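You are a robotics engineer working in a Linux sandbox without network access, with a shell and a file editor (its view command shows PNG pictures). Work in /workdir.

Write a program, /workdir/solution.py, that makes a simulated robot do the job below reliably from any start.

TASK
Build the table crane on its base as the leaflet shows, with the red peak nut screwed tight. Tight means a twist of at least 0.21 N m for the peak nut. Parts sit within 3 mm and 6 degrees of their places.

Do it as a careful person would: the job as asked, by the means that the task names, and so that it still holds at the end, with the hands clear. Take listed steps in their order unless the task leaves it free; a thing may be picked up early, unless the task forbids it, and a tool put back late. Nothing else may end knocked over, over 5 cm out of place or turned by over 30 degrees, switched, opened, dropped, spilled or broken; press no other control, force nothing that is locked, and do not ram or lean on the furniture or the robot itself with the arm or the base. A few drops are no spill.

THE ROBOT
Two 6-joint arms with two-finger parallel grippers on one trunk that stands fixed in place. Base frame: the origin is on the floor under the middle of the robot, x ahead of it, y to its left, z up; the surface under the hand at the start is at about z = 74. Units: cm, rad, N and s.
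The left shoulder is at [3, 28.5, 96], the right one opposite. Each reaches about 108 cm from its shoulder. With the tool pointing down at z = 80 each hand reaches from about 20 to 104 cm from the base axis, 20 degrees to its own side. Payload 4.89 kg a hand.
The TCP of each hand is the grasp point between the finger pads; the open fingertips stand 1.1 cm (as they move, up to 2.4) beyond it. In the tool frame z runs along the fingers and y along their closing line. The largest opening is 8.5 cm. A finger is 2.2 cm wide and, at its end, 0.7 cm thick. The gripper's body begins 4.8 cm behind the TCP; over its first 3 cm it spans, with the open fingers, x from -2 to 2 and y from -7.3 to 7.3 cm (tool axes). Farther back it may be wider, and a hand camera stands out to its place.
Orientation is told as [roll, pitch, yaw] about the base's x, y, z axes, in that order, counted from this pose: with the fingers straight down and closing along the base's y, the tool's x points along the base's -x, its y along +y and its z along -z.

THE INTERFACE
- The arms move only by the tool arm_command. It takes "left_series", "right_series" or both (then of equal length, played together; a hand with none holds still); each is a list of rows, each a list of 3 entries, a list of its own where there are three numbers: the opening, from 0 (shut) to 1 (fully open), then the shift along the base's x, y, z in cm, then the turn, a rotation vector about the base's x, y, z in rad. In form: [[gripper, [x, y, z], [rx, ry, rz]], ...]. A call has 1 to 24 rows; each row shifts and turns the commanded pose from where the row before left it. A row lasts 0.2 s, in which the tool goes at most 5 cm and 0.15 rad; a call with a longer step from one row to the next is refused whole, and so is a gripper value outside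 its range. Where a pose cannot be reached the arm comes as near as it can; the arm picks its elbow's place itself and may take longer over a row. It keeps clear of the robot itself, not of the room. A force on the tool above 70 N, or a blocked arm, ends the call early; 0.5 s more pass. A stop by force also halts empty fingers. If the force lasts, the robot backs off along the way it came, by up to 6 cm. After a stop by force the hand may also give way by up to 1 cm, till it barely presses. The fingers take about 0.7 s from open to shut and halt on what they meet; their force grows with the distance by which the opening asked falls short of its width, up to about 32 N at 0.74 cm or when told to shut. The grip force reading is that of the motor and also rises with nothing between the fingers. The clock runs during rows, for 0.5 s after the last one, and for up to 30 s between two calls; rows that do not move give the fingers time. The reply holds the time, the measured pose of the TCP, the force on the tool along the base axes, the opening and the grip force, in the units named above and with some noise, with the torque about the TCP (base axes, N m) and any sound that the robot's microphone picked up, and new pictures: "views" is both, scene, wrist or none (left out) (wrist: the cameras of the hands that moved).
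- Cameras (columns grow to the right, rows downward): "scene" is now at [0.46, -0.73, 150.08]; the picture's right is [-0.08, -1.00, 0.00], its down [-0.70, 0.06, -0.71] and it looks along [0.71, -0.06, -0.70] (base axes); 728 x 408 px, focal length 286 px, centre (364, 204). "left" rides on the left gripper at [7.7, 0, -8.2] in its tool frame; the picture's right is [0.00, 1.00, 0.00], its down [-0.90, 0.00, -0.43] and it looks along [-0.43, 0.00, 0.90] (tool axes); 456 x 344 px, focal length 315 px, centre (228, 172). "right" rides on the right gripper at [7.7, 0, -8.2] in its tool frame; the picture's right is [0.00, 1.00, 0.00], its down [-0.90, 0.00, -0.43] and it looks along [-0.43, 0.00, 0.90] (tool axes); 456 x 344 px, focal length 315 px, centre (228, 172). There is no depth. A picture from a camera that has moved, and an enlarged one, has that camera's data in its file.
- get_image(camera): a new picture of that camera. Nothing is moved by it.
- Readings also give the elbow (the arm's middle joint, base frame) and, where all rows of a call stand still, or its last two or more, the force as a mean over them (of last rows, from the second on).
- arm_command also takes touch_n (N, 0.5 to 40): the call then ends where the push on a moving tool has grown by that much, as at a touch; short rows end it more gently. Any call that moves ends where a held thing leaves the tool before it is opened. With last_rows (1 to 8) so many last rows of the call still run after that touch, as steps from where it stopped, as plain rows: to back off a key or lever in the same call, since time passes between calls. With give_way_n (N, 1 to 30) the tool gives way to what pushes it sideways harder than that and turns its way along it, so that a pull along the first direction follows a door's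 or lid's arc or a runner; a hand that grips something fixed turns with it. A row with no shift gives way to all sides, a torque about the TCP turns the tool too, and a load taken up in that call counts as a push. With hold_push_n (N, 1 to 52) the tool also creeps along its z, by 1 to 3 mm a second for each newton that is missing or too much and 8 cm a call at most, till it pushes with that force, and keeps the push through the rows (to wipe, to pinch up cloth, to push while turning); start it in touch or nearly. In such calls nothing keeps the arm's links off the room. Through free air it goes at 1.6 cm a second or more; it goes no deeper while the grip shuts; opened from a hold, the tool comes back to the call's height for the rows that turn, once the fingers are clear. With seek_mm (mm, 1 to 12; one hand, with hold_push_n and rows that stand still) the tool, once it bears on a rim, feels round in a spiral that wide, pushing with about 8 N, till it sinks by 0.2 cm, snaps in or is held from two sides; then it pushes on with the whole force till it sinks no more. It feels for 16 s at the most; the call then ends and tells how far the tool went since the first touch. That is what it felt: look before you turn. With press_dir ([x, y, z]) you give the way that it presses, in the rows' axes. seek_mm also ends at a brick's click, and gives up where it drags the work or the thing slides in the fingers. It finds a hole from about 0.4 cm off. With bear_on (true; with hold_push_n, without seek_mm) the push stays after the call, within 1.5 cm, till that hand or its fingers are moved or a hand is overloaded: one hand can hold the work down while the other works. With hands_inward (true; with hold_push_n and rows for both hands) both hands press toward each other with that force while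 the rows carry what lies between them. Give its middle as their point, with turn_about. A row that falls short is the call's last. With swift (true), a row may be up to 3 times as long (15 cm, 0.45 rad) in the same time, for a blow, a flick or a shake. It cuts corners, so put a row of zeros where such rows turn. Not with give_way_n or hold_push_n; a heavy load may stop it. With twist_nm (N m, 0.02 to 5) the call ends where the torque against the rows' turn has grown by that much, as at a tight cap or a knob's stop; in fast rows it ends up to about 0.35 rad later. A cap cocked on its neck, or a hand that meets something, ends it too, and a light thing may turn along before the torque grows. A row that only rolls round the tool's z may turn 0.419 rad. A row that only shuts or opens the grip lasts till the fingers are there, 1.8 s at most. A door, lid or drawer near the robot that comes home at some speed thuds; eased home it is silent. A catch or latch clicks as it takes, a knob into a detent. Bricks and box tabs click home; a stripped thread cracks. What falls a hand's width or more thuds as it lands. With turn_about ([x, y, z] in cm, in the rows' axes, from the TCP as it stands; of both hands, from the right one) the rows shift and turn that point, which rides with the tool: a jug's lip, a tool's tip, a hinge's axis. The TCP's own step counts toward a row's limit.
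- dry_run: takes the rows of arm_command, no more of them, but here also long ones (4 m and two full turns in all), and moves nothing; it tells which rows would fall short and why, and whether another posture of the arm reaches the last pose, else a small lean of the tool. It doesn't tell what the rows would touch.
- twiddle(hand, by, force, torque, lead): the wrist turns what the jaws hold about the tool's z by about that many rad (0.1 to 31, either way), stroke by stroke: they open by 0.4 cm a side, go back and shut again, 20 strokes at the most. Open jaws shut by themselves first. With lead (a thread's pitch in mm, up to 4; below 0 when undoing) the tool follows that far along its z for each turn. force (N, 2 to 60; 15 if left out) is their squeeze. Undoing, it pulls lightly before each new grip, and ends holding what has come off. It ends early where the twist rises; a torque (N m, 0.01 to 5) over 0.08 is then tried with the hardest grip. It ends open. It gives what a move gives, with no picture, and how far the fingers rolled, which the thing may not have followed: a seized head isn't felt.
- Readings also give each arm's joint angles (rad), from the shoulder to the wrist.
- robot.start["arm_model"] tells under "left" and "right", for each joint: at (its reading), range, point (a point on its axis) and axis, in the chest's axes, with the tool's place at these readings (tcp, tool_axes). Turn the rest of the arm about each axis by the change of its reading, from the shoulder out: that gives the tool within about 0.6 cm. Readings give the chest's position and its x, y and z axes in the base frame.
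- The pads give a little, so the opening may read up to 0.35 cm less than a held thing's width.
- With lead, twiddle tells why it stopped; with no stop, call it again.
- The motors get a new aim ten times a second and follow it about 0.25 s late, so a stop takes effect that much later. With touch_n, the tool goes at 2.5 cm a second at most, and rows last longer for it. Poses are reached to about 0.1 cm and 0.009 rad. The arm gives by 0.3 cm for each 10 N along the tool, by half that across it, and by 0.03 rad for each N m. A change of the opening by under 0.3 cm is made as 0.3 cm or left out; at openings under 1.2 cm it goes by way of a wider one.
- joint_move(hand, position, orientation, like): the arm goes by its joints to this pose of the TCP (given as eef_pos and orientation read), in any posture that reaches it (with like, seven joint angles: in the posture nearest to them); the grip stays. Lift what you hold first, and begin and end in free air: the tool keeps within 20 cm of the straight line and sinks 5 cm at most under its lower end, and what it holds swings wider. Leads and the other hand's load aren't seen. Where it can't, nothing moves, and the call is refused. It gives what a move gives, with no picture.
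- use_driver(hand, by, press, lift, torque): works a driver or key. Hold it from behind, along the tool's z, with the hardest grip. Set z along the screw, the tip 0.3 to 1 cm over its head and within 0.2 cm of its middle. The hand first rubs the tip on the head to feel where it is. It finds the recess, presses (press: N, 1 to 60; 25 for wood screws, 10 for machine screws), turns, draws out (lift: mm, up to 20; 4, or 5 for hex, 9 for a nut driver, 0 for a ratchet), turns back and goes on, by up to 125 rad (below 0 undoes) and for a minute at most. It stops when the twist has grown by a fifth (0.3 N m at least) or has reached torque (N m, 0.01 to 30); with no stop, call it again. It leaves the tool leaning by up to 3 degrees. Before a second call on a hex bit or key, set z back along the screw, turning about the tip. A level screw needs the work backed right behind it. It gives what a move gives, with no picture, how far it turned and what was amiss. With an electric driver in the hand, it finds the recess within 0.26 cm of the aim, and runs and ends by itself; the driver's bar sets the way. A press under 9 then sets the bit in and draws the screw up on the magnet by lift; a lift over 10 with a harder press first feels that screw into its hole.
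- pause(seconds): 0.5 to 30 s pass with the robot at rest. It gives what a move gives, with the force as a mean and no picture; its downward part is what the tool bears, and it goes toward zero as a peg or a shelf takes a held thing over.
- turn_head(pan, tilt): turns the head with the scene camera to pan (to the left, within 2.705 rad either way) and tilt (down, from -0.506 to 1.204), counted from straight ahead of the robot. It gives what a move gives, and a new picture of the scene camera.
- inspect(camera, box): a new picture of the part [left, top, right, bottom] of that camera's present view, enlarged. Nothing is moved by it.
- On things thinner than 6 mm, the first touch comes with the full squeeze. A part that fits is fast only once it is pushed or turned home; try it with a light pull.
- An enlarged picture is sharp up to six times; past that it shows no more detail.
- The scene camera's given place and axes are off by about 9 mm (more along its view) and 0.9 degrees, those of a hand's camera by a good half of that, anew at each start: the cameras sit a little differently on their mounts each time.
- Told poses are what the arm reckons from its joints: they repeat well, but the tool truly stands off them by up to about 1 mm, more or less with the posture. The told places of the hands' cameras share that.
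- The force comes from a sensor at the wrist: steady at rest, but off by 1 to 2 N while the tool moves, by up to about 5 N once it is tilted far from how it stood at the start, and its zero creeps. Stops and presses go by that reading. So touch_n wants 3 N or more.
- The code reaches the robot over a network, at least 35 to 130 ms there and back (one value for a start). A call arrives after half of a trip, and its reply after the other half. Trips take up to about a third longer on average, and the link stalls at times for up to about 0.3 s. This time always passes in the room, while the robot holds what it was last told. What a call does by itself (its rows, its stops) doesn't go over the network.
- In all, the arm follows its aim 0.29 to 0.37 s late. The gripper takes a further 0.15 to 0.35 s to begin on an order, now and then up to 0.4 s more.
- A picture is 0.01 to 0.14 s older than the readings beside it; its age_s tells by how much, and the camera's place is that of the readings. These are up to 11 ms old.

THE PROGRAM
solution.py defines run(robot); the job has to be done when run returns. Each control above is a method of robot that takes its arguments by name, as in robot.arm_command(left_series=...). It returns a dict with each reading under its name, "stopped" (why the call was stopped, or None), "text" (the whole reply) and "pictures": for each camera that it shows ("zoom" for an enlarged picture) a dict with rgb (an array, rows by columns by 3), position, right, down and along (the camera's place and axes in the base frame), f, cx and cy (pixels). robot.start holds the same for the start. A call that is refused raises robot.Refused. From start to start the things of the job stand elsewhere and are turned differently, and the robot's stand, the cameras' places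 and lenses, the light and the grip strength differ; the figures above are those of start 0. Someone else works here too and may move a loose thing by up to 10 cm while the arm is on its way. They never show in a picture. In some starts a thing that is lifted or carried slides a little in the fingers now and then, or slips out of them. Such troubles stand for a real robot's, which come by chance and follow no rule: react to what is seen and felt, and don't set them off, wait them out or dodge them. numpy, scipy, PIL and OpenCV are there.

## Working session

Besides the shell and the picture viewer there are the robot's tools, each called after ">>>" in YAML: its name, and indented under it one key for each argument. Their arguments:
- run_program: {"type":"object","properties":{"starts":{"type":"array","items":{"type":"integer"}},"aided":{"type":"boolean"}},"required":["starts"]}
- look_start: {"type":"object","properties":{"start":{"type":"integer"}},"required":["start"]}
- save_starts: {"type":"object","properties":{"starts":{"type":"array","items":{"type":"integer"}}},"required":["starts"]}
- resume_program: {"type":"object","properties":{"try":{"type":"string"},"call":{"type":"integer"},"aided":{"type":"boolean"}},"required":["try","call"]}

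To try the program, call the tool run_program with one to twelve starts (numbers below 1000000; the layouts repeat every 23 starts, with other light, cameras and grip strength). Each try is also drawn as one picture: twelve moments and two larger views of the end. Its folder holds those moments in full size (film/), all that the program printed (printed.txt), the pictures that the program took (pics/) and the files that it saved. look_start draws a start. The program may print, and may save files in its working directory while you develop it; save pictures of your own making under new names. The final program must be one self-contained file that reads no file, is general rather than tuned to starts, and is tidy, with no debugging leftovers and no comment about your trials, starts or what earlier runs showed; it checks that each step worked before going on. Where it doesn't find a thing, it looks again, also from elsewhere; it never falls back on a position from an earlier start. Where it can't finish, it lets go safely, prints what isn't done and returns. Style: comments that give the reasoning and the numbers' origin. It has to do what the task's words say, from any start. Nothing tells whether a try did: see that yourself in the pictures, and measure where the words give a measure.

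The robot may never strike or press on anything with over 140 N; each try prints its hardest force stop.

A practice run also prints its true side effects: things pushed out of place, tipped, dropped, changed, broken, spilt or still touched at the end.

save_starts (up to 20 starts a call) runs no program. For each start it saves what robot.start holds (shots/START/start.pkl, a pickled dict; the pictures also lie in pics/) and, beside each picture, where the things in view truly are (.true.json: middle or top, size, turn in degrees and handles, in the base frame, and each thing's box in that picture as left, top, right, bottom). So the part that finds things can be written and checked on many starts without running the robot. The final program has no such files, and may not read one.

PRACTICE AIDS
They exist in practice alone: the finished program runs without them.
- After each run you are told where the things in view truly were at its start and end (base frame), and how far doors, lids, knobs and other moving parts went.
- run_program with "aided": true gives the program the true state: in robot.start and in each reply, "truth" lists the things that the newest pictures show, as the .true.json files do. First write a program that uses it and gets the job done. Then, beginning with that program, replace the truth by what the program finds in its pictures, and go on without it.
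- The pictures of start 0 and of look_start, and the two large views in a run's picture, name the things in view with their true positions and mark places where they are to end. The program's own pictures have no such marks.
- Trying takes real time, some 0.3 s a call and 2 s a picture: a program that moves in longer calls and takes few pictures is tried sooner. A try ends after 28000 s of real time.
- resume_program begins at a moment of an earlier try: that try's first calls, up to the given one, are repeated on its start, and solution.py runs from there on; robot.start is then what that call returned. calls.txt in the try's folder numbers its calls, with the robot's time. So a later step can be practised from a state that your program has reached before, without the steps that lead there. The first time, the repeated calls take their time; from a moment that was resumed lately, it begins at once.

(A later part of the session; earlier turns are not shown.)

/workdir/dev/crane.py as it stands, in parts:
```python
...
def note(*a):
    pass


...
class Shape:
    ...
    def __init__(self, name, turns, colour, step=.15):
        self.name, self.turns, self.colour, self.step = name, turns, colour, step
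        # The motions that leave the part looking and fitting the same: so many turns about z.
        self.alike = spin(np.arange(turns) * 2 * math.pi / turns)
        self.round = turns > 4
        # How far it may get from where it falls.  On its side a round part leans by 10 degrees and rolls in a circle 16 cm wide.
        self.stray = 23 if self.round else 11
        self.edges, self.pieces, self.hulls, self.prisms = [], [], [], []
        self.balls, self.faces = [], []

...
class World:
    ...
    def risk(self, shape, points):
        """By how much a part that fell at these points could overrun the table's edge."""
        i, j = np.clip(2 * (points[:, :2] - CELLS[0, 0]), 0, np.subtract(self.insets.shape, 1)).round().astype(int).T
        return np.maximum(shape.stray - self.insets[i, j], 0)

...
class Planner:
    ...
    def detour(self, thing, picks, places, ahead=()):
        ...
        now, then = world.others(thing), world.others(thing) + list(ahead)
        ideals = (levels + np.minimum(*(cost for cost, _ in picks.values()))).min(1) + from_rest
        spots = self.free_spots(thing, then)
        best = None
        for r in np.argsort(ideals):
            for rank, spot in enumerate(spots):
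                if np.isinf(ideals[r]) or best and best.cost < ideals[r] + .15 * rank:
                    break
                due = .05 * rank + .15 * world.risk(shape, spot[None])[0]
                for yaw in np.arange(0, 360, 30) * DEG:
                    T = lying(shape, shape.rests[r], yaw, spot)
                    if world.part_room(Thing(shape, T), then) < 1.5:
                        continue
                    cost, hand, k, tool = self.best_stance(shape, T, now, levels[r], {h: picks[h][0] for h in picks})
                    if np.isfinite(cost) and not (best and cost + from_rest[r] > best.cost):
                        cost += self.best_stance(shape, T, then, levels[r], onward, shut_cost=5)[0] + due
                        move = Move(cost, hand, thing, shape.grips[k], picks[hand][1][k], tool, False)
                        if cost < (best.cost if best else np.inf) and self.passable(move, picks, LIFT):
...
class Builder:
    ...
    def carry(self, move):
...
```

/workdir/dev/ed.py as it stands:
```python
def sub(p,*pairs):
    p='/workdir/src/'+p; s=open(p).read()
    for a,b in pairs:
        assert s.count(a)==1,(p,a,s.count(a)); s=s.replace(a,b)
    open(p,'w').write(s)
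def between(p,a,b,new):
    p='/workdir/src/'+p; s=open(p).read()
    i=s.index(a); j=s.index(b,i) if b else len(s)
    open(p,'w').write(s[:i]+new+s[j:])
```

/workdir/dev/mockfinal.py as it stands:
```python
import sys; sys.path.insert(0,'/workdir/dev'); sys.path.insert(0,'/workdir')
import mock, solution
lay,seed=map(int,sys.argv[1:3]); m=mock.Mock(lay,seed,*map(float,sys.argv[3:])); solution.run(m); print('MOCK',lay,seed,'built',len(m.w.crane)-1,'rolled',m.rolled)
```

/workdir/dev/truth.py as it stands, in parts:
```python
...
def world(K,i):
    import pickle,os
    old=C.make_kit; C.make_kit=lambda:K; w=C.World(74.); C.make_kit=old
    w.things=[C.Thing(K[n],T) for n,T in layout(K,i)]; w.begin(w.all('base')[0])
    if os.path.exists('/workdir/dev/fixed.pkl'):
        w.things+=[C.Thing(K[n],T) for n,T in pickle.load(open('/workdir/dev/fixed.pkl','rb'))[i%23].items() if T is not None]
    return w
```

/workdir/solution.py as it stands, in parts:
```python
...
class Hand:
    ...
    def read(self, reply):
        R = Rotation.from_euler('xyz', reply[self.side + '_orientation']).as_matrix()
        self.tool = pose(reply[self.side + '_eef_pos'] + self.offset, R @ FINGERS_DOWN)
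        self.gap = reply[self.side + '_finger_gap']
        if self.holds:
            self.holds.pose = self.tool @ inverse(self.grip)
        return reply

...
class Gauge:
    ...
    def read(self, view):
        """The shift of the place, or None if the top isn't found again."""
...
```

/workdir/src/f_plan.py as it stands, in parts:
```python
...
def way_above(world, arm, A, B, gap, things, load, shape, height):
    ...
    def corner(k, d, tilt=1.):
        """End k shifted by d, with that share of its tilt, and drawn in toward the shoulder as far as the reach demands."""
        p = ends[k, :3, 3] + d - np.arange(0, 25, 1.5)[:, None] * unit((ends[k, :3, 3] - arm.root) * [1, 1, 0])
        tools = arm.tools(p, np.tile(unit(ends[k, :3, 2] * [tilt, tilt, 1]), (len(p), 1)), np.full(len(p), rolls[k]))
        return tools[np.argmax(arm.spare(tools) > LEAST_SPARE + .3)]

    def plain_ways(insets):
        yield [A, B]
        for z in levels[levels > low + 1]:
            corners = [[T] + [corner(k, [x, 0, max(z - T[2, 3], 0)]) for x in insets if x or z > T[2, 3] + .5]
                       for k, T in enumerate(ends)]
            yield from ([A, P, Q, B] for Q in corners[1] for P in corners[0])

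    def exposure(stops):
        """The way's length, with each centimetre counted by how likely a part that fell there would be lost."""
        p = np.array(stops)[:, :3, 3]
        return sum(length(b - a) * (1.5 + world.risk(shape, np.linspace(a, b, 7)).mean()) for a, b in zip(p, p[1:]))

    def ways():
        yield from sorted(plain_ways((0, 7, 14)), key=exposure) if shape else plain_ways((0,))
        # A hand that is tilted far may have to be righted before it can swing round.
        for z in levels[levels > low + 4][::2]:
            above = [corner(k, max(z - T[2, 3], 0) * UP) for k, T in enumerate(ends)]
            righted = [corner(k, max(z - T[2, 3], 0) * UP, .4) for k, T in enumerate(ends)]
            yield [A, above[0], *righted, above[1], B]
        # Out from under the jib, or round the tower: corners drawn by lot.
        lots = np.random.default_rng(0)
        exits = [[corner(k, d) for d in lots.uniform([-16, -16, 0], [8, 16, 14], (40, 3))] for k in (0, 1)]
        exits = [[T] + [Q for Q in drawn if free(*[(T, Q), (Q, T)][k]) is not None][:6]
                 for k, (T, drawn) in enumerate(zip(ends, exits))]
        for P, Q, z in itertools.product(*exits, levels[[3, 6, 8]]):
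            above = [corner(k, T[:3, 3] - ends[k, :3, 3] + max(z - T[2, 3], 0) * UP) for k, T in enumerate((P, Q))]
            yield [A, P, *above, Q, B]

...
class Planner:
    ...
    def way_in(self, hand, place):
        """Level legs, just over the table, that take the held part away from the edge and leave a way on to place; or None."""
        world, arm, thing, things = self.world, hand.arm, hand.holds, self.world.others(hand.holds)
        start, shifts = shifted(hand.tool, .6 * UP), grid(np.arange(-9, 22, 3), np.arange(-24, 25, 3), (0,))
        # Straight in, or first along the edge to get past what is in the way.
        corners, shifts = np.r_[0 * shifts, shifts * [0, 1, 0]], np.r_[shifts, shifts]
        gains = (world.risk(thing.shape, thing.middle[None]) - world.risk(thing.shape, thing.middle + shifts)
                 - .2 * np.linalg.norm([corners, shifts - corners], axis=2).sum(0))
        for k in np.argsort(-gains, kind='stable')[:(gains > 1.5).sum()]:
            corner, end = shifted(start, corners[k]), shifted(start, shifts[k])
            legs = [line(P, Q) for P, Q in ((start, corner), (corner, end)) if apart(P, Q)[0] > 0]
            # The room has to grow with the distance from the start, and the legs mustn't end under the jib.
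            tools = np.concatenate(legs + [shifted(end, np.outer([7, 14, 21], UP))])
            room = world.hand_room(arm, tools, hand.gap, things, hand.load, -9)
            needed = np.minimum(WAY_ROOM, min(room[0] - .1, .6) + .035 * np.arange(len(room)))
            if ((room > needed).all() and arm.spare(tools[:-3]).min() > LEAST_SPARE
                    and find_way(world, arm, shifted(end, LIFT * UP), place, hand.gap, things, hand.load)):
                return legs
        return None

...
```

```bash
cd /workdir && python - <<'E'
import sys; sys.path.insert(0,'dev')
from ed import sub,between
between('f_plan.py',"    def plain_ways(insets):","    def exposure(stops):",'''    def plain_ways(*bends):
        """Ways by a corner over either end or both.  bends: by how much a corner lies farther in, and its share of the tilt."""
        yield [A, B]
        for z in levels[levels > low + 1]:
            corners = [[T] + [corner(k, [x, 0, max(z - T[2, 3], 0)], tilt) for x, tilt in bends if x or z > T[2, 3] + .5]
                       for k, T in enumerate(ends)]
            yield from ([A, P, Q, B] for Q in corners[1] for P in corners[0])

''')
sub('f_plan.py',("sorted(plain_ways((0, 7, 14)), key=exposure) if shape else plain_ways((0,))","sorted(plain_ways((0, 1), (0, 0), (7, 1), (7, 0), (14, 1)), key=exposure) if shape else plain_ways((0, 1))"),
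("np.arange(-24, 25, 3)","np.arange(-33, 34, 3)"))
E
./build.sh; cd dev; (timeout 570 python expo.py 1 2 3 5 7 22 > /tmp/e2a.txt 2>&1 & timeout 570 python expo.py 12 14 15 18 20 8 9 10 > /tmp/e2b.txt 2>&1; wait); cat /tmp/e2a.txt /tmp/e2b.txt
```

```text
1 n=19 52s RISK 0.16: *Rhook(2.0)[ 87 -23]>[ 81 -26] in r0.00 0s; *Rnut(2.9)[ 77 -30]>[ 77 -32] in r0.04 0s; Rnut(0.2)[ 77 -32]>[82 -7] in r0.01 0s; *Rhook(2.0)[ 81 -26]>[ 83 -26] in r0.00 0s; Rhook(1.6)[ 83 -26]>[79 11] in r0.12 1s via [ 69  -3 121][ 79   9 108]; *Lcoun(1.0)[89  6]>[73 22];
2 n=19 44s RISK 0.05: *Rjib(1.4)[93 -6]>[69 38]; *Rnut(2.3)[ 66 -36]>[81 30] in[ 9 -3] r0.04 2s; Lnut(0.5)[81 30]>[81 -1] in r0.00 0s; *Rhook(1.8)[ 92 -39]>[ 81 -22] in[3 3] r0.00 1s; Lhook(1.5)[ 81 -22]>[79 16] in r0.01 0s; *Lcoun(1.7)[100  16]>[73 28];
3 n=18 44s RISK 0.24: *Rbase(0.0)[83 -4]>[81 -4]; *Rnut(2.3)[ 66 -37]>[ 79 -24] in[ 0 -9][6 0] r0.02 2s; Rnut(0.2)[ 79 -24]>[81 -4] in r0.00 0s; Lhook(1.4)[68  1]>[79 13] in[3 0] r0.21 4s via [ 69   0 102][ 84  15 108][ 79  15 108]; *Lcoun(1.6)[83 13]>[71 24];
5 n=18 33s RISK 0.13: *Lnut(4.9)[81  1]>[85  2] in r0.00 0s; *Rnut(2.0)[85  2]>[85  2] in r0.00 0s; Lnut(0.2)[85  2]>[66 -2] in r0.10 0s via [84  3 96][ 79  -1 105][ 66  -2 105]; *Rhook(1.5)[ 85 -19]>[ 87 -10] in r0.00 0s; Lhook(1.5)[ 87 -10]>[65 15] in r0.03 0s;
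7 n=16 30s RISK 0.33: *Rnut(2.5)[ 68 -20]>[ 81 -28] in[15 -6] r0.00 0s; Rnut(0.2)[ 81 -28]>[78 -8] in r0.01 0s; Lhook(1.4)[ 67 -13]>[78 10] in r0.32 4s via [ 70 -12 108][ 86  11 108][ 78  11 108];
22 n=18 47s RISK 0.32: *Rjib(1.3)[94 -1]>[89 -2]; *Rnut(2.9)[ 61 -34]>[ 89 -12] in r0.27 3s via [ 67 -34  91][ 90 -13  91][ 88 -11  79]; Rnut(0.2)[ 89 -12]>[ 73 -30] in r0.04 0s; *Lhook(2.2)[ 82 -19]>[83 22] in r0.00 0s; Lhook(1.3)[83 22]>[ 70 -13] in r0.00 0s;
12 n=18 38s RISK 0.45: *Rnut(5.2)[ 81 -35]>[ 79 -40] in r0.00 0s; *Rnut(2.2)[ 79 -40]>[ 79 -40] in[3 3] r0.01 0s; Rnut(0.2)[ 79 -40]>[77  4] in[3 3] r0.01 0s; *Lhook(1.5)[65  0]>[87 32] in r0.39 5s via [ 66   0 108][ 88  33 108][87 33 79]; Lhook(1.4)[87 32]>[76 22] in r0.03 0s;
14 n=17 39s RISK 0.15: *Rnut(3.5)[ 68 -31]>[ 75 -14] in[15  0] r0.01 0s; Lnut(0.2)[ 75 -14]>[80 11] in[3 0] r0.05 1s; *Rcab(0.5)[ 98 -17]>[ 75 -12]; Lhook(1.5)[63  3]>[81 28] in[ 18 -12] r0.08 1s via [ 74  -8 108][ 88  29 108][ 81  29 108];
15 n=18 37s RISK 0.20: *Rnut(6.1)[ 84 -11]>[ 77 -28] in r0.00 0s; *Ljib(0.7)[94  3]>[89 44]; *Rnut(2.9)[ 77 -28]>[ 81 -36] in[6 0] r0.00 0s; Rnut(1.1)[ 81 -36]>[79  5] in r0.01 0s; Lhook(1.4)[62 -9]>[77 22] in[15 -3] r0.18 1s via [ 70 -10 108][ 84  23 108][ 77  23 108];
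18 n=18 44s RISK 0.10: *Lcoun(1.2)[100  -2]>[79 16]; *Rhook(4.8)[ 99 -15]>[79  8] in r0.00 0s; *Rnut(3.0)[ 70 -35]>[ 79 -36] in[9 0] r0.00 0s; Rnut(0.2)[ 79 -36]>[ 80 -13] in r0.00 0s; Rhook(1.8)[79  8]>[79  5] in r0.09 1s via [75 17 87][ 75  17 108][ 79   4 108];
20 n=18 40s RISK 0.08: *Rbase(0.0)[84 -5]>[82 -5]; *Rnut(5.9)[ 97 -36]>[ 79 -30] in r0.00 0s; *Rnut(2.1)[ 79 -30]>[ 79 -30] in r0.01 0s; Rnut(0.2)[ 79 -30]>[82 -5] in r0.00 0s; Rhook(2.4)[ 85 -46]>[82 12] in r0.07 3s;
8 n=18 48s RISK 0.16: *Rnut(4.9)[ 90 -13]>[ 81 -36] in r0.00 0s; *Rnut(3.3)[ 81 -36]>[ 75 -14] in r0.02 0s; Lnut(0.2)[ 75 -14]>[81  4] in r0.11 1s via [ 73 -12 102][ 81   4 105]; *Rhook(1.9)[ 95 -29]>[ 81 -36] in r0.00 0s; Rhook(1.7)[ 81 -36]>[80 21] in r0.03 1s;
9 n=18 32s RISK 0.07: *Ljib(1.4)[96  2]>[85 44]; *Rnut(2.7)[ 99 -19]>[89 -8] in r0.00 0s; Rnut(0.2)[89 -8]>[71  5] in r0.07 0s; *Rhook(1.6)[ 73 -14]>[ 89 -12] in[12  0] r0.00 0s; Rhook(1.5)[ 89 -12]>[66 21] in r0.00 0s;
10 n=21 50s RISK 0.09: *Lbase(0.0)[89  6]>[83 10]; *Lcoun(0.9)[73 10]>[69 24]; *Rnut(5.2)[ 92 -12]>[ 79 -20] in r0.00 0s; *Rnut(2.6)[ 79 -20]>[ 77 -14] in r0.03 0s; Lnut(0.3)[ 77 -14]>[83 10] in[3 3] r0.05 1s; *Rcab(0.8)[ 86 -32]>[ 73 -26]; *Rhook(1.8)[87 -8]>[ 81 -14] in r0.00 0s; Lhook(1.6)[ 81 -14]>[81 28] in r0.01 1s;
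```

```bash
cd /workdir && python - <<'E'
import sys; sys.path.insert(0,'dev')
from ed import sub,between
sub('b_kit.py',("""        # How far it may get from where it falls.  On its side a round part leans by 10 degrees and rolls in a circle 16 cm wide.
""","""        # How far it may get from where it falls.  A round part may bounce 7 cm; on its side it then leans by 10 degrees
        # and rolls in a circle 16 cm wide.
"""))
sub('f_plan.py',("""                due = .05 * rank + .15 * world.risk(shape, spot[None])[0]
""","""                # A spot at the very edge is worse than one more carry.
                due = .05 * rank + .15 * world.risk(shape, spot[None])[0]
"""))
E
./build.sh; sed -n 28,112p src/f_plan.py; awk 'length>130' dev/crane.py | grep -v "note(" ; python dev/strip.py solution.py; (timeout 560 python -u dev/mockfinal.py 19 1 .15 .01 > /tmp/m1.txt 2>&1 & timeout 560 python -u dev/mockfinal.py 2 3 .15 .01 > /tmp/m2.txt 2>&1; wait); cat /tmp/m1.txt /tmp/m2.txt
```

```text
    """Poses from A to B with the last joint turning evenly, so that it never meets its end stop."""
    roll = arm.rolls(np.array([A, B]))
    angle = abs(roll[1] - roll[0]) + 1.2 * length(A[:3, 2] - B[:3, 2])
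    t = np.linspace(0, 1, int(max(apart(A, B)[0] / 1.2, angle / .07)) + 2)
    mixed = np.multiply.outer(1 - t, A) + np.multiply.outer(t, B)
    return arm.tools(mixed[:, :3, 3], unit(mixed[:, :3, 2]), roll[0] * (1 - t) + roll[1] * t)


def find_way(world, arm, A, B, gap, things, load=None, shape=None):
    """Legs of a short, free way from A to B, or None.

    If it can, it passes above any loose part, as one may have been moved, and allows for a held part that slides or slips out.
    shape: of a held part that could roll away; the way then bends in from the table's edge.
    """
    task = world, arm, A, B, gap, things, load, shape
    return way_above(*task, LOOSE_HEIGHT) or way_above(*task, 0)


def way_above(world, arm, A, B, gap, things, load, shape, height):
    ends, wary = np.array([A, B]), bool(height) and load is not None

    def rooms(tools, floor=0.):
        return np.array([world.hand_room(arm, shifted(tools, -sag * UP), gap, things, load, floor - sag)
                         for sag in [0] + [SAG] * wary])

    end_room, end_spare = rooms(ends)[:, None], min(arm.spare(ends).min(), LEAST_SPARE) - .05
    rolls = arm.rolls(ends)
    # A part that slipped out beyond the table's front edge would be lost.
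    least_x = min(*ends[:, 0, 3], *world.spots[:, 0]) - 2 if wary else 0
    low, levels = min(ends[:, 2, 3]), world.table + np.array([7, 10, 13, 17, 22, 28, 34, 40, 47])
    known = {}

    def free(P, Q):
        key = P.tobytes() + Q.tobytes()
        if key not in known:
            leg = arm_line(arm, P, Q)
            known[key] = None
            if arm.spare(leg).min() > end_spare and leg[:, 0, 3].min() > least_x:
                # Near its ends a way can't have more room than they have.
                away = np.linalg.norm(leg[:, None, :3, 3] - ends[:, :3, 3], axis=2)
                needed = np.minimum(WAY_ROOM, (np.minimum(end_room - .1, .6) + .07 * away).min(2))
                floor = np.clip(1.5 * (np.linalg.norm(leg[:, None, :2, 3] - ends[:, :2, 3], axis=2).min(1) - 5), 0, height)
                if all((rooms(leg[k], floor[k]) >= needed[:, k]).all() for k in (slice(2, None, 5), slice(None))):
                    known[key] = leg
        return known[key]

    def corner(k, d, tilt=1.):
        """End k shifted by d, with that share of its tilt, and drawn in toward the shoulder as far as the reach demands."""
        p = ends[k, :3, 3] + d - np.arange(0, 25, 1.5)[:, None] * unit((ends[k, :3, 3] - arm.root) * [1, 1, 0])
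        tools = arm.tools(p, np.tile(unit(ends[k, :3, 2] * [tilt, tilt, 1]), (len(p), 1)), np.full(len(p), rolls[k]))
        return tools[np.argmax(arm.spare(tools) > LEAST_SPARE + .3)]

    def plain_ways(*bends):
        """Ways by a corner over either end or both.  bends: by how much a corner lies farther in, and its share of the tilt."""
        yield [A, B]
        for z in levels[levels > low + 1]:
            corners = [[T] + [corner(k, [x, 0, max(z - T[2, 3], 0)], tilt) for x, tilt in bends if x or z > T[2, 3] + .5]
                       for k, T in enumerate(ends)]
            yield from ([A, P, Q, B] for Q in corners[1] for P in corners[0])

    def exposure(stops):
        """The way's length, with each centimetre counted by how likely a part that fell there would be lost."""
        p = np.array(stops)[:, :3, 3]
        return sum(length(b - a) * (1.5 + world.risk(shape, np.linspace(a, b, 7)).mean()) for a, b in zip(p, p[1:]))

    def ways():
        yield from sorted(plain_ways((0, 1), (0, 0), (7, 1), (7, 0), (14, 1)), key=exposure) if shape else plain_ways((0, 1))
        # A hand that is tilted far may have to be righted before it can swing round.
        for z in levels[levels > low + 4][::2]:
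            above = [corner(k, max(z - T[2, 3], 0) * UP) for k, T in enumerate(ends)]
            righted = [corner(k, max(z - T[2, 3], 0) * UP, .4) for k, T in enumerate(ends)]
            yield [A, above[0], *righted, above[1], B]
        # Out from under the jib, or round the tower: corners drawn by lot.
        lots = np.random.default_rng(0)
        exits = [[corner(k, d) for d in lots.uniform([-16, -16, 0], [8, 16, 14], (40, 3))] for k in (0, 1)]
        exits = [[T] + [Q for Q in drawn if free(*[(T, Q), (Q, T)][k]) is not None][:6]
                 for k, (T, drawn) in enumerate(zip(ends, exits))]
        for P, Q, z in itertools.product(*exits, levels[[3, 6, 8]]):
            above = [corner(k, T[:3, 3] - ends[k, :3, 3] + max(z - T[2, 3], 0) * UP) for k, T in enumerate((P, Q))]
            yield [A, P, *above, Q, B]

    for stops in ways():
        pairs = [(P, Q) for P, Q in zip(stops, stops[1:]) if sum(apart(P, Q)) > 1e-3] or [(A, B)]
        if all(free(P, Q) is not None for P, Q in pairs):
            return [free(P, Q) for P, Q in pairs]
2745 lines; longest 130 ; over 130: 0
Step 3: the slab has left the fingers.
Step 8: the deck has left the fingers.
Step 8: the deck is not as wide between the fingers as it should be.
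Step 8: the deck is not as wide between the fingers as it should be.
Step 8: the deck is not as wide between the fingers as it should be.
Step 10: the nut has left the fingers.
Step 10: the nut has left the fingers.
The crane is built and its nut is tight.
MOCK 19 1 built 15 rolled 37.5
Step 2: the slab has left the fingers.
Step 4: the slab has left the fingers.
Step 5: the mast has left the fingers.
Step 9: the jib is no longer where it was.
Step 12: the cab has left the fingers.
Step 15: the counterweight has left the fingers.
The crane is built and its nut is tight.
MOCK 2 3 built 15 rolled 37.5
```

```bash
cd /workdir && cp solution.py keep/solution_038.py && cp -r src keep/src_038 && python -c "import ast;ast.parse(open('solution.py').read())" && grep -c "note(" solution.py
```

```text
0
```

>>> run_program:
  starts: [86,87,88,89,90,104,107]

```text
start 86: the program ran to its end; ended at 992 s after 401 calls; force stops 0; side effects: none; picture: runs/038_start86/film.png
truly, at the start (base frame, cm): crane base middle [69.5, -9.5, 75.9], turned 0.0 degrees; ballast slab middle [75.3, 26.0, 74.8], turned -75.0 degrees; ballast slab middle [64.1, 26.2, 74.8], turned -161.0 degrees; ballast slab middle [89.2, 24.5, 74.8], turned -118.0 degrees; ballast slab middle [94.7, 11.8, 74.8], turned 162.0 degrees; mast section middle [74.4, -34.7, 77.3], turned 163.0 degrees; mast section middle [77.1, -45.7, 77.3], turned 8.0 degrees; mast section middle [70.5, -43.0, 77.3], turned -95.0 degrees; slewing deck middle [64.0, -30.0, 76.7], turned -139.0 degrees; crane jib middle [94.1, -12.4, 75.1], turned -90.0 degrees; crane cab middle [84.2, -14.3, 75.5], turned 5.0 degrees; counterweight middle [75.1, 1.9, 75.5], turned 27.0 degrees; counterweight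 middle [73.4, 8.3, 75.5], turned -170.0 degrees; crane winch middle [69.2, 6.4, 75.5], turned -114.0 degrees; hook block middle [92.1, -41.1, 74.9], turned 3.0 degrees; peak nut middle [76.1, -26.3, 75.3], turned 38.0 degrees
truly, at the end (base frame, cm): crane base middle [69.5, -9.5, 75.9], turned 0.0 degrees; ballast slab middle [75.3, -9.5, 75.8], turned -180.0 degrees; ballast slab middle [75.3, -9.5, 77.4], turned 180.0 degrees; ballast slab middle [63.7, -9.5, 75.8], turned -180.0 degrees; ballast slab middle [63.7, -9.5, 77.4], turned 0.0 degrees; mast section middle [69.5, -9.5, 84.3], turned -180.0 degrees; mast section middle [69.5, -9.5, 89.7], turned 1.0 degrees; mast section middle [69.5, -9.5, 78.9], turned -90.0 degrees; slewing deck middle [69.6, -10.9, 94.5], turned 1.0 degrees; crane jib middle [73.1, -9.5, 95.2], turned 0.0 degrees; crane cab middle [69.6, -13.4, 95.6], turned 1.0 degrees; counterweight middle [58.8, -9.5, 96.0], turned 0.0 degrees; counterweight middle [60.5, -9.5, 96.0], turned -180.0 degrees; crane winch middle [63.8, -9.5, 96.0], turned -180.0 degrees; hook block middle [87.1, -9.6, 93.4], turned 78.0 degrees; peak nut middle [69.5, -9.5, 98.5], turned 171.0 degrees
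The crane is built and its nut is tight.

start 87: the program ran to its end; ended at 1005 s after 401 calls; force stops 0; side effects: none; picture: runs/038_start87/film.png
truly, at the start (base frame, cm): crane base middle [80.2, -12.9, 75.9], turned -85.0 degrees; ballast slab middle [65.3, 2.4, 74.8], turned -55.0 degrees; ballast slab middle [74.3, 21.9, 74.8], turned 22.0 degrees; ballast slab middle [75.6, 3.9, 74.8], turned 13.0 degrees; ballast slab middle [93.5, 22.6, 74.8], turned -2.0 degrees; mast section middle [94.9, -41.5, 77.3], turned 22.0 degrees; mast section middle [63.4, -19.5, 77.3], turned 161.0 degrees; mast section middle [65.7, -29.0, 77.3], turned 167.0 degrees; slewing deck middle [63.5, -8.0, 76.7], turned 131.0 degrees; crane jib middle [91.3, -14.9, 75.1], turned -90.0 degrees; crane cab middle [84.0, -31.0, 75.5], turned 61.0 degrees; counterweight middle [100.0, -1.9, 75.5], turned 170.0 degrees; counterweight middle [66.3, 15.4, 75.5], turned 119.0 degrees; crane winch middle [86.9, 6.0, 75.5], turned -5.0 degrees; hook block middle [99.4, -16.9, 74.9], turned -169.0 degrees; peak nut middle [69.2, -34.6, 75.3], turned 180.0 degrees
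truly, at the end (base frame, cm): crane base middle [80.2, -12.9, 75.9], turned -85.0 degrees; ballast slab middle [80.6, -18.7, 75.8], turned -86.0 degrees; ballast slab middle [80.7, -18.7, 77.4], turned -85.0 degrees; ballast slab middle [79.8, -7.2, 75.8], turned 94.0 degrees; ballast slab middle [79.8, -7.1, 77.4], turned 94.0 degrees; mast section middle [80.2, -12.9, 89.7], turned 4.0 degrees; mast section middle [80.2, -12.9, 84.3], turned -176.0 degrees; mast section middle [80.2, -12.9, 78.9], turned -176.0 degrees; slewing deck middle [78.8, -13.0, 94.5], turned -85.0 degrees; crane jib middle [80.5, -16.5, 95.2], turned -85.0 degrees; crane cab middle [76.3, -13.2, 95.6], turned 95.0 degrees; counterweight middle [79.4, -2.2, 96.0], turned 95.0 degrees; counterweight middle [79.4, -4.0, 96.0], turned 95.0 degrees; crane winch middle [79.7, -7.2, 96.0], turned -86.0 degrees; hook block middle [81.6, -30.4, 93.4], turned 155.0 degrees; peak nut middle [80.2, -12.9, 98.5], turned -117.0 degrees
Step 3: the slab has left the fingers.
The crane is built and its nut is tight.

start 88: the program ran to its end; ended at 937 s after 366 calls; force stops 0; side effects: none; picture: runs/038_start88/film.png
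truly, at the start (base frame, cm): crane base middle [78.2, -4.3, 75.9], turned -92.0 degrees; ballast slab middle [66.5, 40.5, 74.8], turned -144.0 degrees; ballast slab middle [78.7, 18.2, 74.8], turned 141.0 degrees; ballast slab middle [78.2, 39.3, 74.8], turned -1.0 degrees; ballast slab middle [90.4, 21.7, 74.8], turned 99.0 degrees; mast section middle [61.8, -19.1, 77.3], turned 85.0 degrees; mast section middle [72.5, -37.3, 77.3], turned -174.0 degrees; mast section middle [64.0, -27.4, 77.3], turned 85.0 degrees; slewing deck middle [74.9, -18.6, 76.7], turned -76.0 degrees; crane jib middle [93.9, -12.2, 75.1], turned -90.0 degrees; crane cab middle [61.0, -1.1, 75.5], turned 36.0 degrees; counterweight middle [94.2, 33.0, 75.5], turned 64.0 degrees; counterweight middle [63.1, 31.8, 75.5], turned 50.0 degrees; crane winch middle [78.7, 29.2, 75.5], turned 142.0 degrees; hook block middle [62.0, -8.8, 74.9], turned 11.0 degrees; peak nut middle [87.4, -21.5, 75.3], turned 143.0 degrees
truly, at the end (base frame, cm): crane base middle [78.2, -4.3, 75.9], turned -92.0 degrees; ballast slab middle [78.0, -10.1, 77.4], turned -91.0 degrees; ballast slab middle [78.4, 1.5, 75.8], turned 88.0 degrees; ballast slab middle [78.4, 1.5, 77.4], turned -92.0 degrees; ballast slab middle [78.0, -10.1, 75.8], turned 88.0 degrees; mast section middle [78.2, -4.3, 89.7], turned 87.0 degrees; mast section middle [78.2, -4.3, 84.3], turned 177.0 degrees; mast section middle [78.2, -4.3, 78.9], turned 87.0 degrees; slewing deck middle [76.9, -4.2, 94.5], turned -92.0 degrees; crane jib middle [78.1, -7.9, 95.2], turned -92.0 degrees; crane cab middle [74.3, -4.1, 95.6], turned 88.0 degrees; counterweight middle [78.6, 4.7, 96.0], turned -92.0 degrees; counterweight middle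 [78.6, 6.5, 96.0], turned -92.0 degrees; crane winch middle [78.4, 1.4, 96.0], turned 88.0 degrees; hook block middle [77.6, -21.8, 93.4], turned -171.0 degrees; peak nut middle [78.2, -4.3, 98.5], turned -172.0 degrees
The crane is built and its nut is tight.

start 89: the program ran to its end; ended at 1080 s after 419 calls; force stops 0; side effects: none; picture: runs/038_start89/film.png
truly, at the start (base frame, cm): crane base middle [83.6, -5.0, 75.9], turned -90.0 degrees; ballast slab middle [76.3, 19.9, 74.8], turned 80.0 degrees; ballast slab middle [99.9, 20.3, 74.8], turned -144.0 degrees; ballast slab middle [71.7, -20.0, 74.8], turned 131.0 degrees; ballast slab middle [88.1, 21.6, 74.8], turned 41.0 degrees; mast section middle [76.3, 8.0, 77.3], turned 116.0 degrees; mast section middle [87.5, -27.7, 77.3], turned -56.0 degrees; mast section middle [65.6, -38.1, 77.3], turned 9.0 degrees; slewing deck middle [74.2, -41.3, 76.7], turned -142.0 degrees; crane jib middle [97.9, -12.1, 75.1], turned -79.0 degrees; crane cab middle [82.4, -18.9, 75.5], turned 155.0 degrees; counterweight middle [68.7, 5.0, 75.5], turned -122.0 degrees; counterweight middle [65.8, 26.9, 75.5], turned -109.0 degrees; crane winch middle [85.6, 12.2, 75.5], turned 101.0 degrees; hook block middle [84.5, -48.1, 74.9], turned 167.0 degrees; peak nut middle [96.5, -35.4, 75.3], turned 101.0 degrees
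truly, at the end (base frame, cm): crane base middle [82.4, -5.0, 75.9], turned -90.0 degrees; ballast slab middle [82.4, 0.8, 75.8], turned 90.0 degrees; ballast slab middle [82.4, 0.8, 77.4], turned -90.0 degrees; ballast slab middle [82.4, -10.7, 75.8], turned 90.0 degrees; ballast slab middle [82.4, -10.8, 77.4], turned 90.0 degrees; mast section middle [82.4, -5.0, 78.9], turned 90.0 degrees; mast section middle [82.4, -4.9, 89.7], turned -89.0 degrees; mast section middle [82.4, -4.9, 84.3], turned 0.0 degrees; slewing deck middle [81.0, -4.9, 94.5], turned -89.0 degrees; crane jib middle [82.3, -8.5, 95.2], turned -90.0 degrees; crane cab middle [78.5, -4.9, 95.6], turned 90.0 degrees; counterweight middle [82.4, 5.9, 96.0], turned -90.0 degrees; counterweight middle [82.4, 4.1, 96.0], turned 89.0 degrees; crane winch middle [82.4, 0.9, 96.0], turned 89.0 degrees; hook block middle [82.2, -22.3, 93.4], turned 175.0 degrees; peak nut middle [82.4, -4.9, 98.5], turned -111.0 degrees
The crane is built and its nut is tight.

start 90: the program ran to its end; ended at 1027 s after 402 calls; force stops 0; side effects: none; picture: runs/038_start90/film.png
truly, at the start (base frame, cm): crane base middle [77.6, -5.0, 75.9], turned -103.0 degrees; ballast slab middle [63.9, 7.5, 74.8], turned 172.0 degrees; ballast slab middle [65.6, 29.0, 74.8], turned -10.0 degrees; ballast slab middle [82.0, 47.7, 74.8], turned -157.0 degrees; ballast slab middle [79.1, 20.0, 74.8], turned -173.0 degrees; mast section middle [96.5, -21.3, 77.3], turned 81.0 degrees; mast section middle [70.2, -19.4, 77.3], turned 4.0 degrees; mast section middle [71.8, -42.1, 77.3], turned -164.0 degrees; slewing deck middle [92.4, -37.4, 76.7], turned -46.0 degrees; crane jib middle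 [92.9, 5.1, 75.1], turned -76.0 degrees; crane cab middle [74.4, -30.1, 75.5], turned 93.0 degrees; counterweight middle [91.7, 35.4, 75.5], turned -154.0 degrees; counterweight middle [74.4, 8.8, 75.5], turned -104.0 degrees; crane winch middle [87.1, 35.8, 75.5], turned -23.0 degrees; hook block middle [62.9, -21.7, 74.9], turned -49.0 degrees; peak nut middle [77.4, -18.6, 75.3], turned -90.0 degrees
truly, at the end (base frame, cm): crane base middle [77.6, -5.0, 75.9], turned -103.0 degrees; ballast slab middle [76.4, -10.7, 75.8], turned 77.0 degrees; ballast slab middle [78.9, 0.6, 77.4], turned -103.0 degrees; ballast slab middle [76.3, -10.7, 77.4], turned -103.0 degrees; ballast slab middle [78.9, 0.6, 75.8], turned -103.0 degrees; mast section middle [77.7, -5.0, 89.7], turned 77.0 degrees; mast section middle [77.6, -5.0, 78.9], turned -14.0 degrees; mast section middle [77.7, -5.0, 84.3], turned 166.0 degrees; slewing deck middle [76.4, -4.7, 94.5], turned -103.0 degrees; crane jib middle [76.8, -8.4, 95.2], turned -103.0 degrees; crane cab middle [73.8, -4.1, 95.6], turned 78.0 degrees; counterweight middle [80.1, 5.6, 96.0], turned 76.0 degrees; counterweight middle [79.8, 3.7, 96.0], turned 76.0 degrees; crane winch middle [79.0, 0.7, 96.0], turned -103.0 degrees; hook block middle [73.6, -21.9, 93.4], turned 156.0 degrees; peak nut middle [77.7, -5.0, 98.5], turned -13.0 degrees
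Step 2: the slab is not as wide between the fingers as it should be.
Step 3: the slab has left the fingers.
Step 4: the slab has left the fingers.
Step 9: the jib has left the fingers.
The crane is built and its nut is tight.

start 104: the program ran to its end; ended at 920 s after 369 calls; force stops 0; side effects: none; picture: runs/038_start104/film.png
truly, at the start (base frame, cm): crane base middle [76.7, 4.2, 75.9], turned -87.0 degrees; ballast slab middle [66.0, 41.0, 74.8], turned 118.0 degrees; ballast slab middle [63.3, 21.3, 74.8], turned 135.0 degrees; ballast slab middle [89.7, 32.7, 74.8], turned 40.0 degrees; ballast slab middle [63.1, 9.6, 74.8], turned 144.0 degrees; mast section middle [63.5, -7.4, 77.3], turned -129.0 degrees; mast section middle [71.8, -35.5, 77.3], turned 58.0 degrees; mast section middle [87.1, -15.7, 77.3], turned -134.0 degrees; slewing deck middle [69.7, -47.2, 76.7], turned 2.0 degrees; crane jib middle [90.9, 9.8, 75.1], turned 96.0 degrees; crane cab middle [74.4, -20.4, 75.5], turned -115.0 degrees; counterweight middle [73.4, 26.3, 75.5], turned -8.0 degrees; counterweight middle [72.1, 32.2, 75.5], turned -16.0 degrees; crane winch middle [79.8, 35.3, 75.5], turned 28.0 degrees; hook block middle [63.6, 0.3, 74.9], turned 91.0 degrees; peak nut middle [81.9, -34.6, 75.3], turned 42.0 degrees
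truly, at the end (base frame, cm): crane base middle [76.8, 4.2, 75.9], turned -87.0 degrees; ballast slab middle [76.5, 10.0, 75.8], turned 92.0 degrees; ballast slab middle [77.1, -1.6, 75.8], turned 92.0 degrees; ballast slab middle [76.5, 10.0, 77.4], turned 93.0 degrees; ballast slab middle [77.0, -1.6, 77.4], turned 92.0 degrees; mast section middle [76.7, 4.2, 78.9], turned -88.0 degrees; mast section middle [76.7, 4.2, 84.3], turned 92.0 degrees; mast section middle [76.7, 4.2, 89.7], turned -178.0 degrees; slewing deck middle [75.4, 4.1, 94.5], turned -86.0 degrees; crane jib middle [76.9, 0.6, 95.2], turned -87.0 degrees; crane cab middle [72.8, 3.9, 95.6], turned -86.0 degrees; counterweight middle [76.3, 13.2, 96.0], turned -86.0 degrees; counterweight middle [76.2, 15.0, 96.0], turned -87.0 degrees; crane winch middle [76.5, 9.9, 96.0], turned -86.0 degrees; hook block middle [77.6, -13.3, 93.4], turned -167.0 degrees; peak nut middle [76.7, 4.2, 98.5], turned -137.0 degrees
The crane is built and its nut is tight.

start 107: the program ran to its end; ended at 1009 s after 394 calls; force stops 0; side effects: none; picture: runs/038_start107/film.png
truly, at the start (base frame, cm): crane base middle [79.2, 4.8, 75.9], turned -83.0 degrees; ballast slab middle [85.4, 49.2, 74.8], turned 144.0 degrees; ballast slab middle [90.4, 30.9, 74.8], turned 90.0 degrees; ballast slab middle [78.5, 22.8, 74.8], turned 79.0 degrees; ballast slab middle [64.9, 39.9, 74.8], turned -129.0 degrees; mast section middle [66.0, 8.6, 77.3], turned 82.0 degrees; mast section middle [65.0, -26.4, 77.3], turned -49.0 degrees; mast section middle [76.2, -8.0, 77.3], turned 178.0 degrees; slewing deck middle [84.3, -35.0, 76.7], turned -153.0 degrees; crane jib middle [94.6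, 1.5, 75.1], turned -74.0 degrees; crane cab middle [74.6, -19.0, 75.5], turned 101.0 degrees; counterweight middle [93.3, 22.7, 75.5], turned 137.0 degrees; counterweight middle [78.0, 32.1, 75.5], turned 30.0 degrees; crane winch middle [64.7, 29.6, 75.5], turned 10.0 degrees; hook block middle [63.4, -8.0, 74.9], turned -41.0 degrees; peak nut middle [84.1, -10.2, 75.3], turned 64.0 degrees
truly, at the end (base frame, cm): crane base middle [79.2, 4.8, 75.9], turned -83.0 degrees; ballast slab middle [79.9, -0.9, 77.4], turned 97.0 degrees; ballast slab middle [79.9, -0.9, 75.8], turned 97.0 degrees; ballast slab middle [78.4, 10.6, 75.8], turned 97.0 degrees; ballast slab middle [78.4, 10.6, 77.4], turned -83.0 degrees; mast section middle [79.1, 4.9, 84.3], turned 99.0 degrees; mast section middle [79.1, 4.9, 89.7], turned -80.0 degrees; mast section middle [79.1, 4.9, 78.9], turned -173.0 degrees; slewing deck middle [77.8, 4.6, 94.5], turned -79.0 degrees; crane jib middle [79.5, 1.3, 95.2], turned -83.0 degrees; crane cab middle [75.3, 4.1, 95.6], turned 100.0 degrees; counterweight middle [77.7, 15.5, 96.0], turned 97.0 degrees; counterweight middle [77.9, 13.7, 96.0], turned -83.0 degrees; crane winch middle [78.3, 10.5, 96.0], turned -83.0 degrees; hook block middle [81.2, -12.5, 93.4], turned 19.0 degrees; peak nut middle [79.1, 4.9, 98.5], turned -118.0 degrees
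The crane is built and its nut is tight.
```

View /workdir/runs/038_start107/film.png

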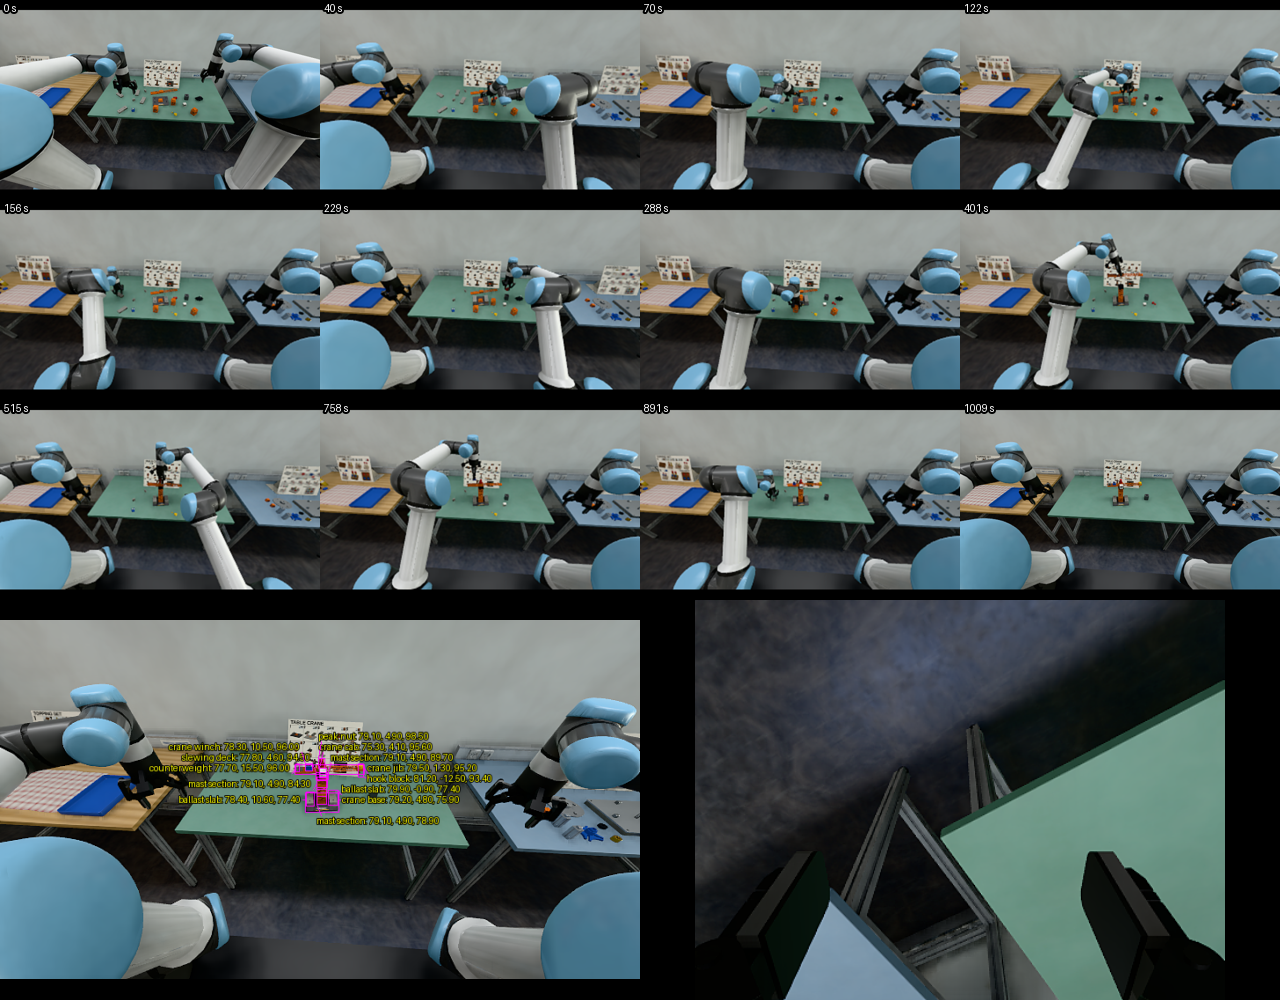

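```bash
cd /workdir/dev && cat twist.py final_err.py; grep -n "jib = \|jib\.\|deck = \|deck\." ../src/b_kit.py
```

```text
"""Development only: believed and true twist of deck and jib over a run."""
from vt import *
import glob
def w(a): return (a+180)%360-180
for run in sys.argv[1:]:
    L=rec.load(run); n=0; print(run); prev=None; ty={}
    for name,k,r,tag in L[1:]:
        if name=='note': note=k; continue
        n+=1
        if name!='get_image': continue
        th={a:b for a,b,c in note[4]}
        for x in r.get('truth') or []: ty[x['name']]=x
        if not all(a in th for a in('base','deck','jib')) or th['deck'][2,3]<90 or th['jib'][2,3]<90: continue
        b=heading(th['base'])/DEG
        J,B,D=ty['crane jib'],ty['crane base'],ty['slewing deck']
        s='base %.2f (%d) jib %.2f deck %.2f | true jib %d deck %d'%(b,B['yaw'],w(heading(th['jib'])/DEG-b),w(heading(th['deck'])/DEG-b),w(J['yaw']-B['yaw']),w(D['yaw']-B['yaw']))
        if s!=prev: print(n,tag,note[1][0],s)
        prev=s
"""Development only: true end errors against the base's frame."""
from vt import *
import glob,os
def last_truth(run):
    T={}
    for name,k,r,tag in rec.load(run)[-60:]:
        if name=='get_image' and r.get('truth'):
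            for x in r['truth']: T[x.get('id',x['name']+str(np.round(x['centre'][:3],0)))]=x
    return list(T.values())
if __name__=='__main__':
  for d in sorted(sum((glob.glob('/workdir/runs/%s*'%a) for a in sys.argv[1:]),[])):
    run=d.split('/')[-1]+'/'
    L=[r['truth'] for name,k,r,tag in rec.load(run) if name=='get_image' and r.get('truth')][-2:]
    X=L[0]+L[1]
    if 'show' in os.environ: print(X[0])
    b=[x for x in X if x['name']=='crane base'][-1]
    B=shifted(spin(b['yaw']*DEG if 'yaw' in b else b['turn']*DEG),np.r_[b['centre'][:2],0])
    out=[]
    for nm,at in(('hook block',(17.5,0)),('crane cab',(0,-3.9)),('peak nut',(0,0)),('crane winch',(-5.7,0)),('crane jib',(3.6,0))):
        c=[x for x in X if x['name']==nm]
        if c: out.append('%s %s'%(nm.split()[-1],(apply(inverse(B),np.array([c[-1]['centre']]))[0,:2]-at).round(2)))
    j=[x for x in X if x['name']=='crane jib'][-1]
    print(run,*out,'twist %.1f'%((j.get('yaw',j.get('turn'))-b.get('yaw',b.get('turn'))+180)%360-180),'tilt',j['tilt'])
168:    deck = Shape('deck', 1, 'black').body(block(0, 1.3, 2.2, 2.2, .2)).body(lathe((1.3, 2.68), (1.7, 2.68)))
169:    deck.body(block(1.9, 2.3, 2.2, 3.8, .1), (0, -1.6))
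170:    deck.body(lathe((2.3, .4), (5.35, .4), (5.5, .3)), colour='any')
171:    deck.body(lathe((2.3, .3), (3.7, .3), (3.8, .2)), (-1.4, 0), 'any')
172:    deck.body(block(2.3, 3.15, .7, .7, .15) + [(3.3, .55, .55, .1)], (0, -3.9))
173:    deck.face(0, (0, 0, 1.5), (2.68, .6, .2))
174:    deck.finish((0, -.5, 1.6), -UP, (.94, 0, -.33), (-.94, 0, -.33), (0, .94, -.33),
177:    jib = Shape('jib', 1, 'orange', .2).body(block(0, 2.2, 2.2, 1.5))
178:    jib.body(block(0, .4, 4.8, 1.8), (-7, 0)).body(block(.4, 1.2, 4, 1.8), (-7.8, 0))
179:    jib.body(block(0, 2.2, .2, 1.3), (15.9, 0)).body(block(0, 1, 1.5, 1.4), (17.5, 0))
182:        jib.body(block(z - .15, z + .15, 6.75, .155), (8.95, side), drawn=.3)
183:    jib.body(block(0, 1.5, 6.75, .9), (8.95, 0), 'any', drawn=0, opaque=False)
184:    jib.rim(1.2, 1.55, 1.35, 0, (-5.7, 0)).rim(1.2, .65, 1.45, 0, (-8.95, 0)).rim(1.2, .65, 1.45, 0, (-10.75, 0))
186:        jib.rim(top, r, r, r, (at, 0)).rim(0, r, r, r, (at, 0), -UP)
187:    jib.face(1, (0, 0, 1.1), (2.2, 1.5, 1.1)).finish((2, 0, .8), -UP, y, -y, UP)
```

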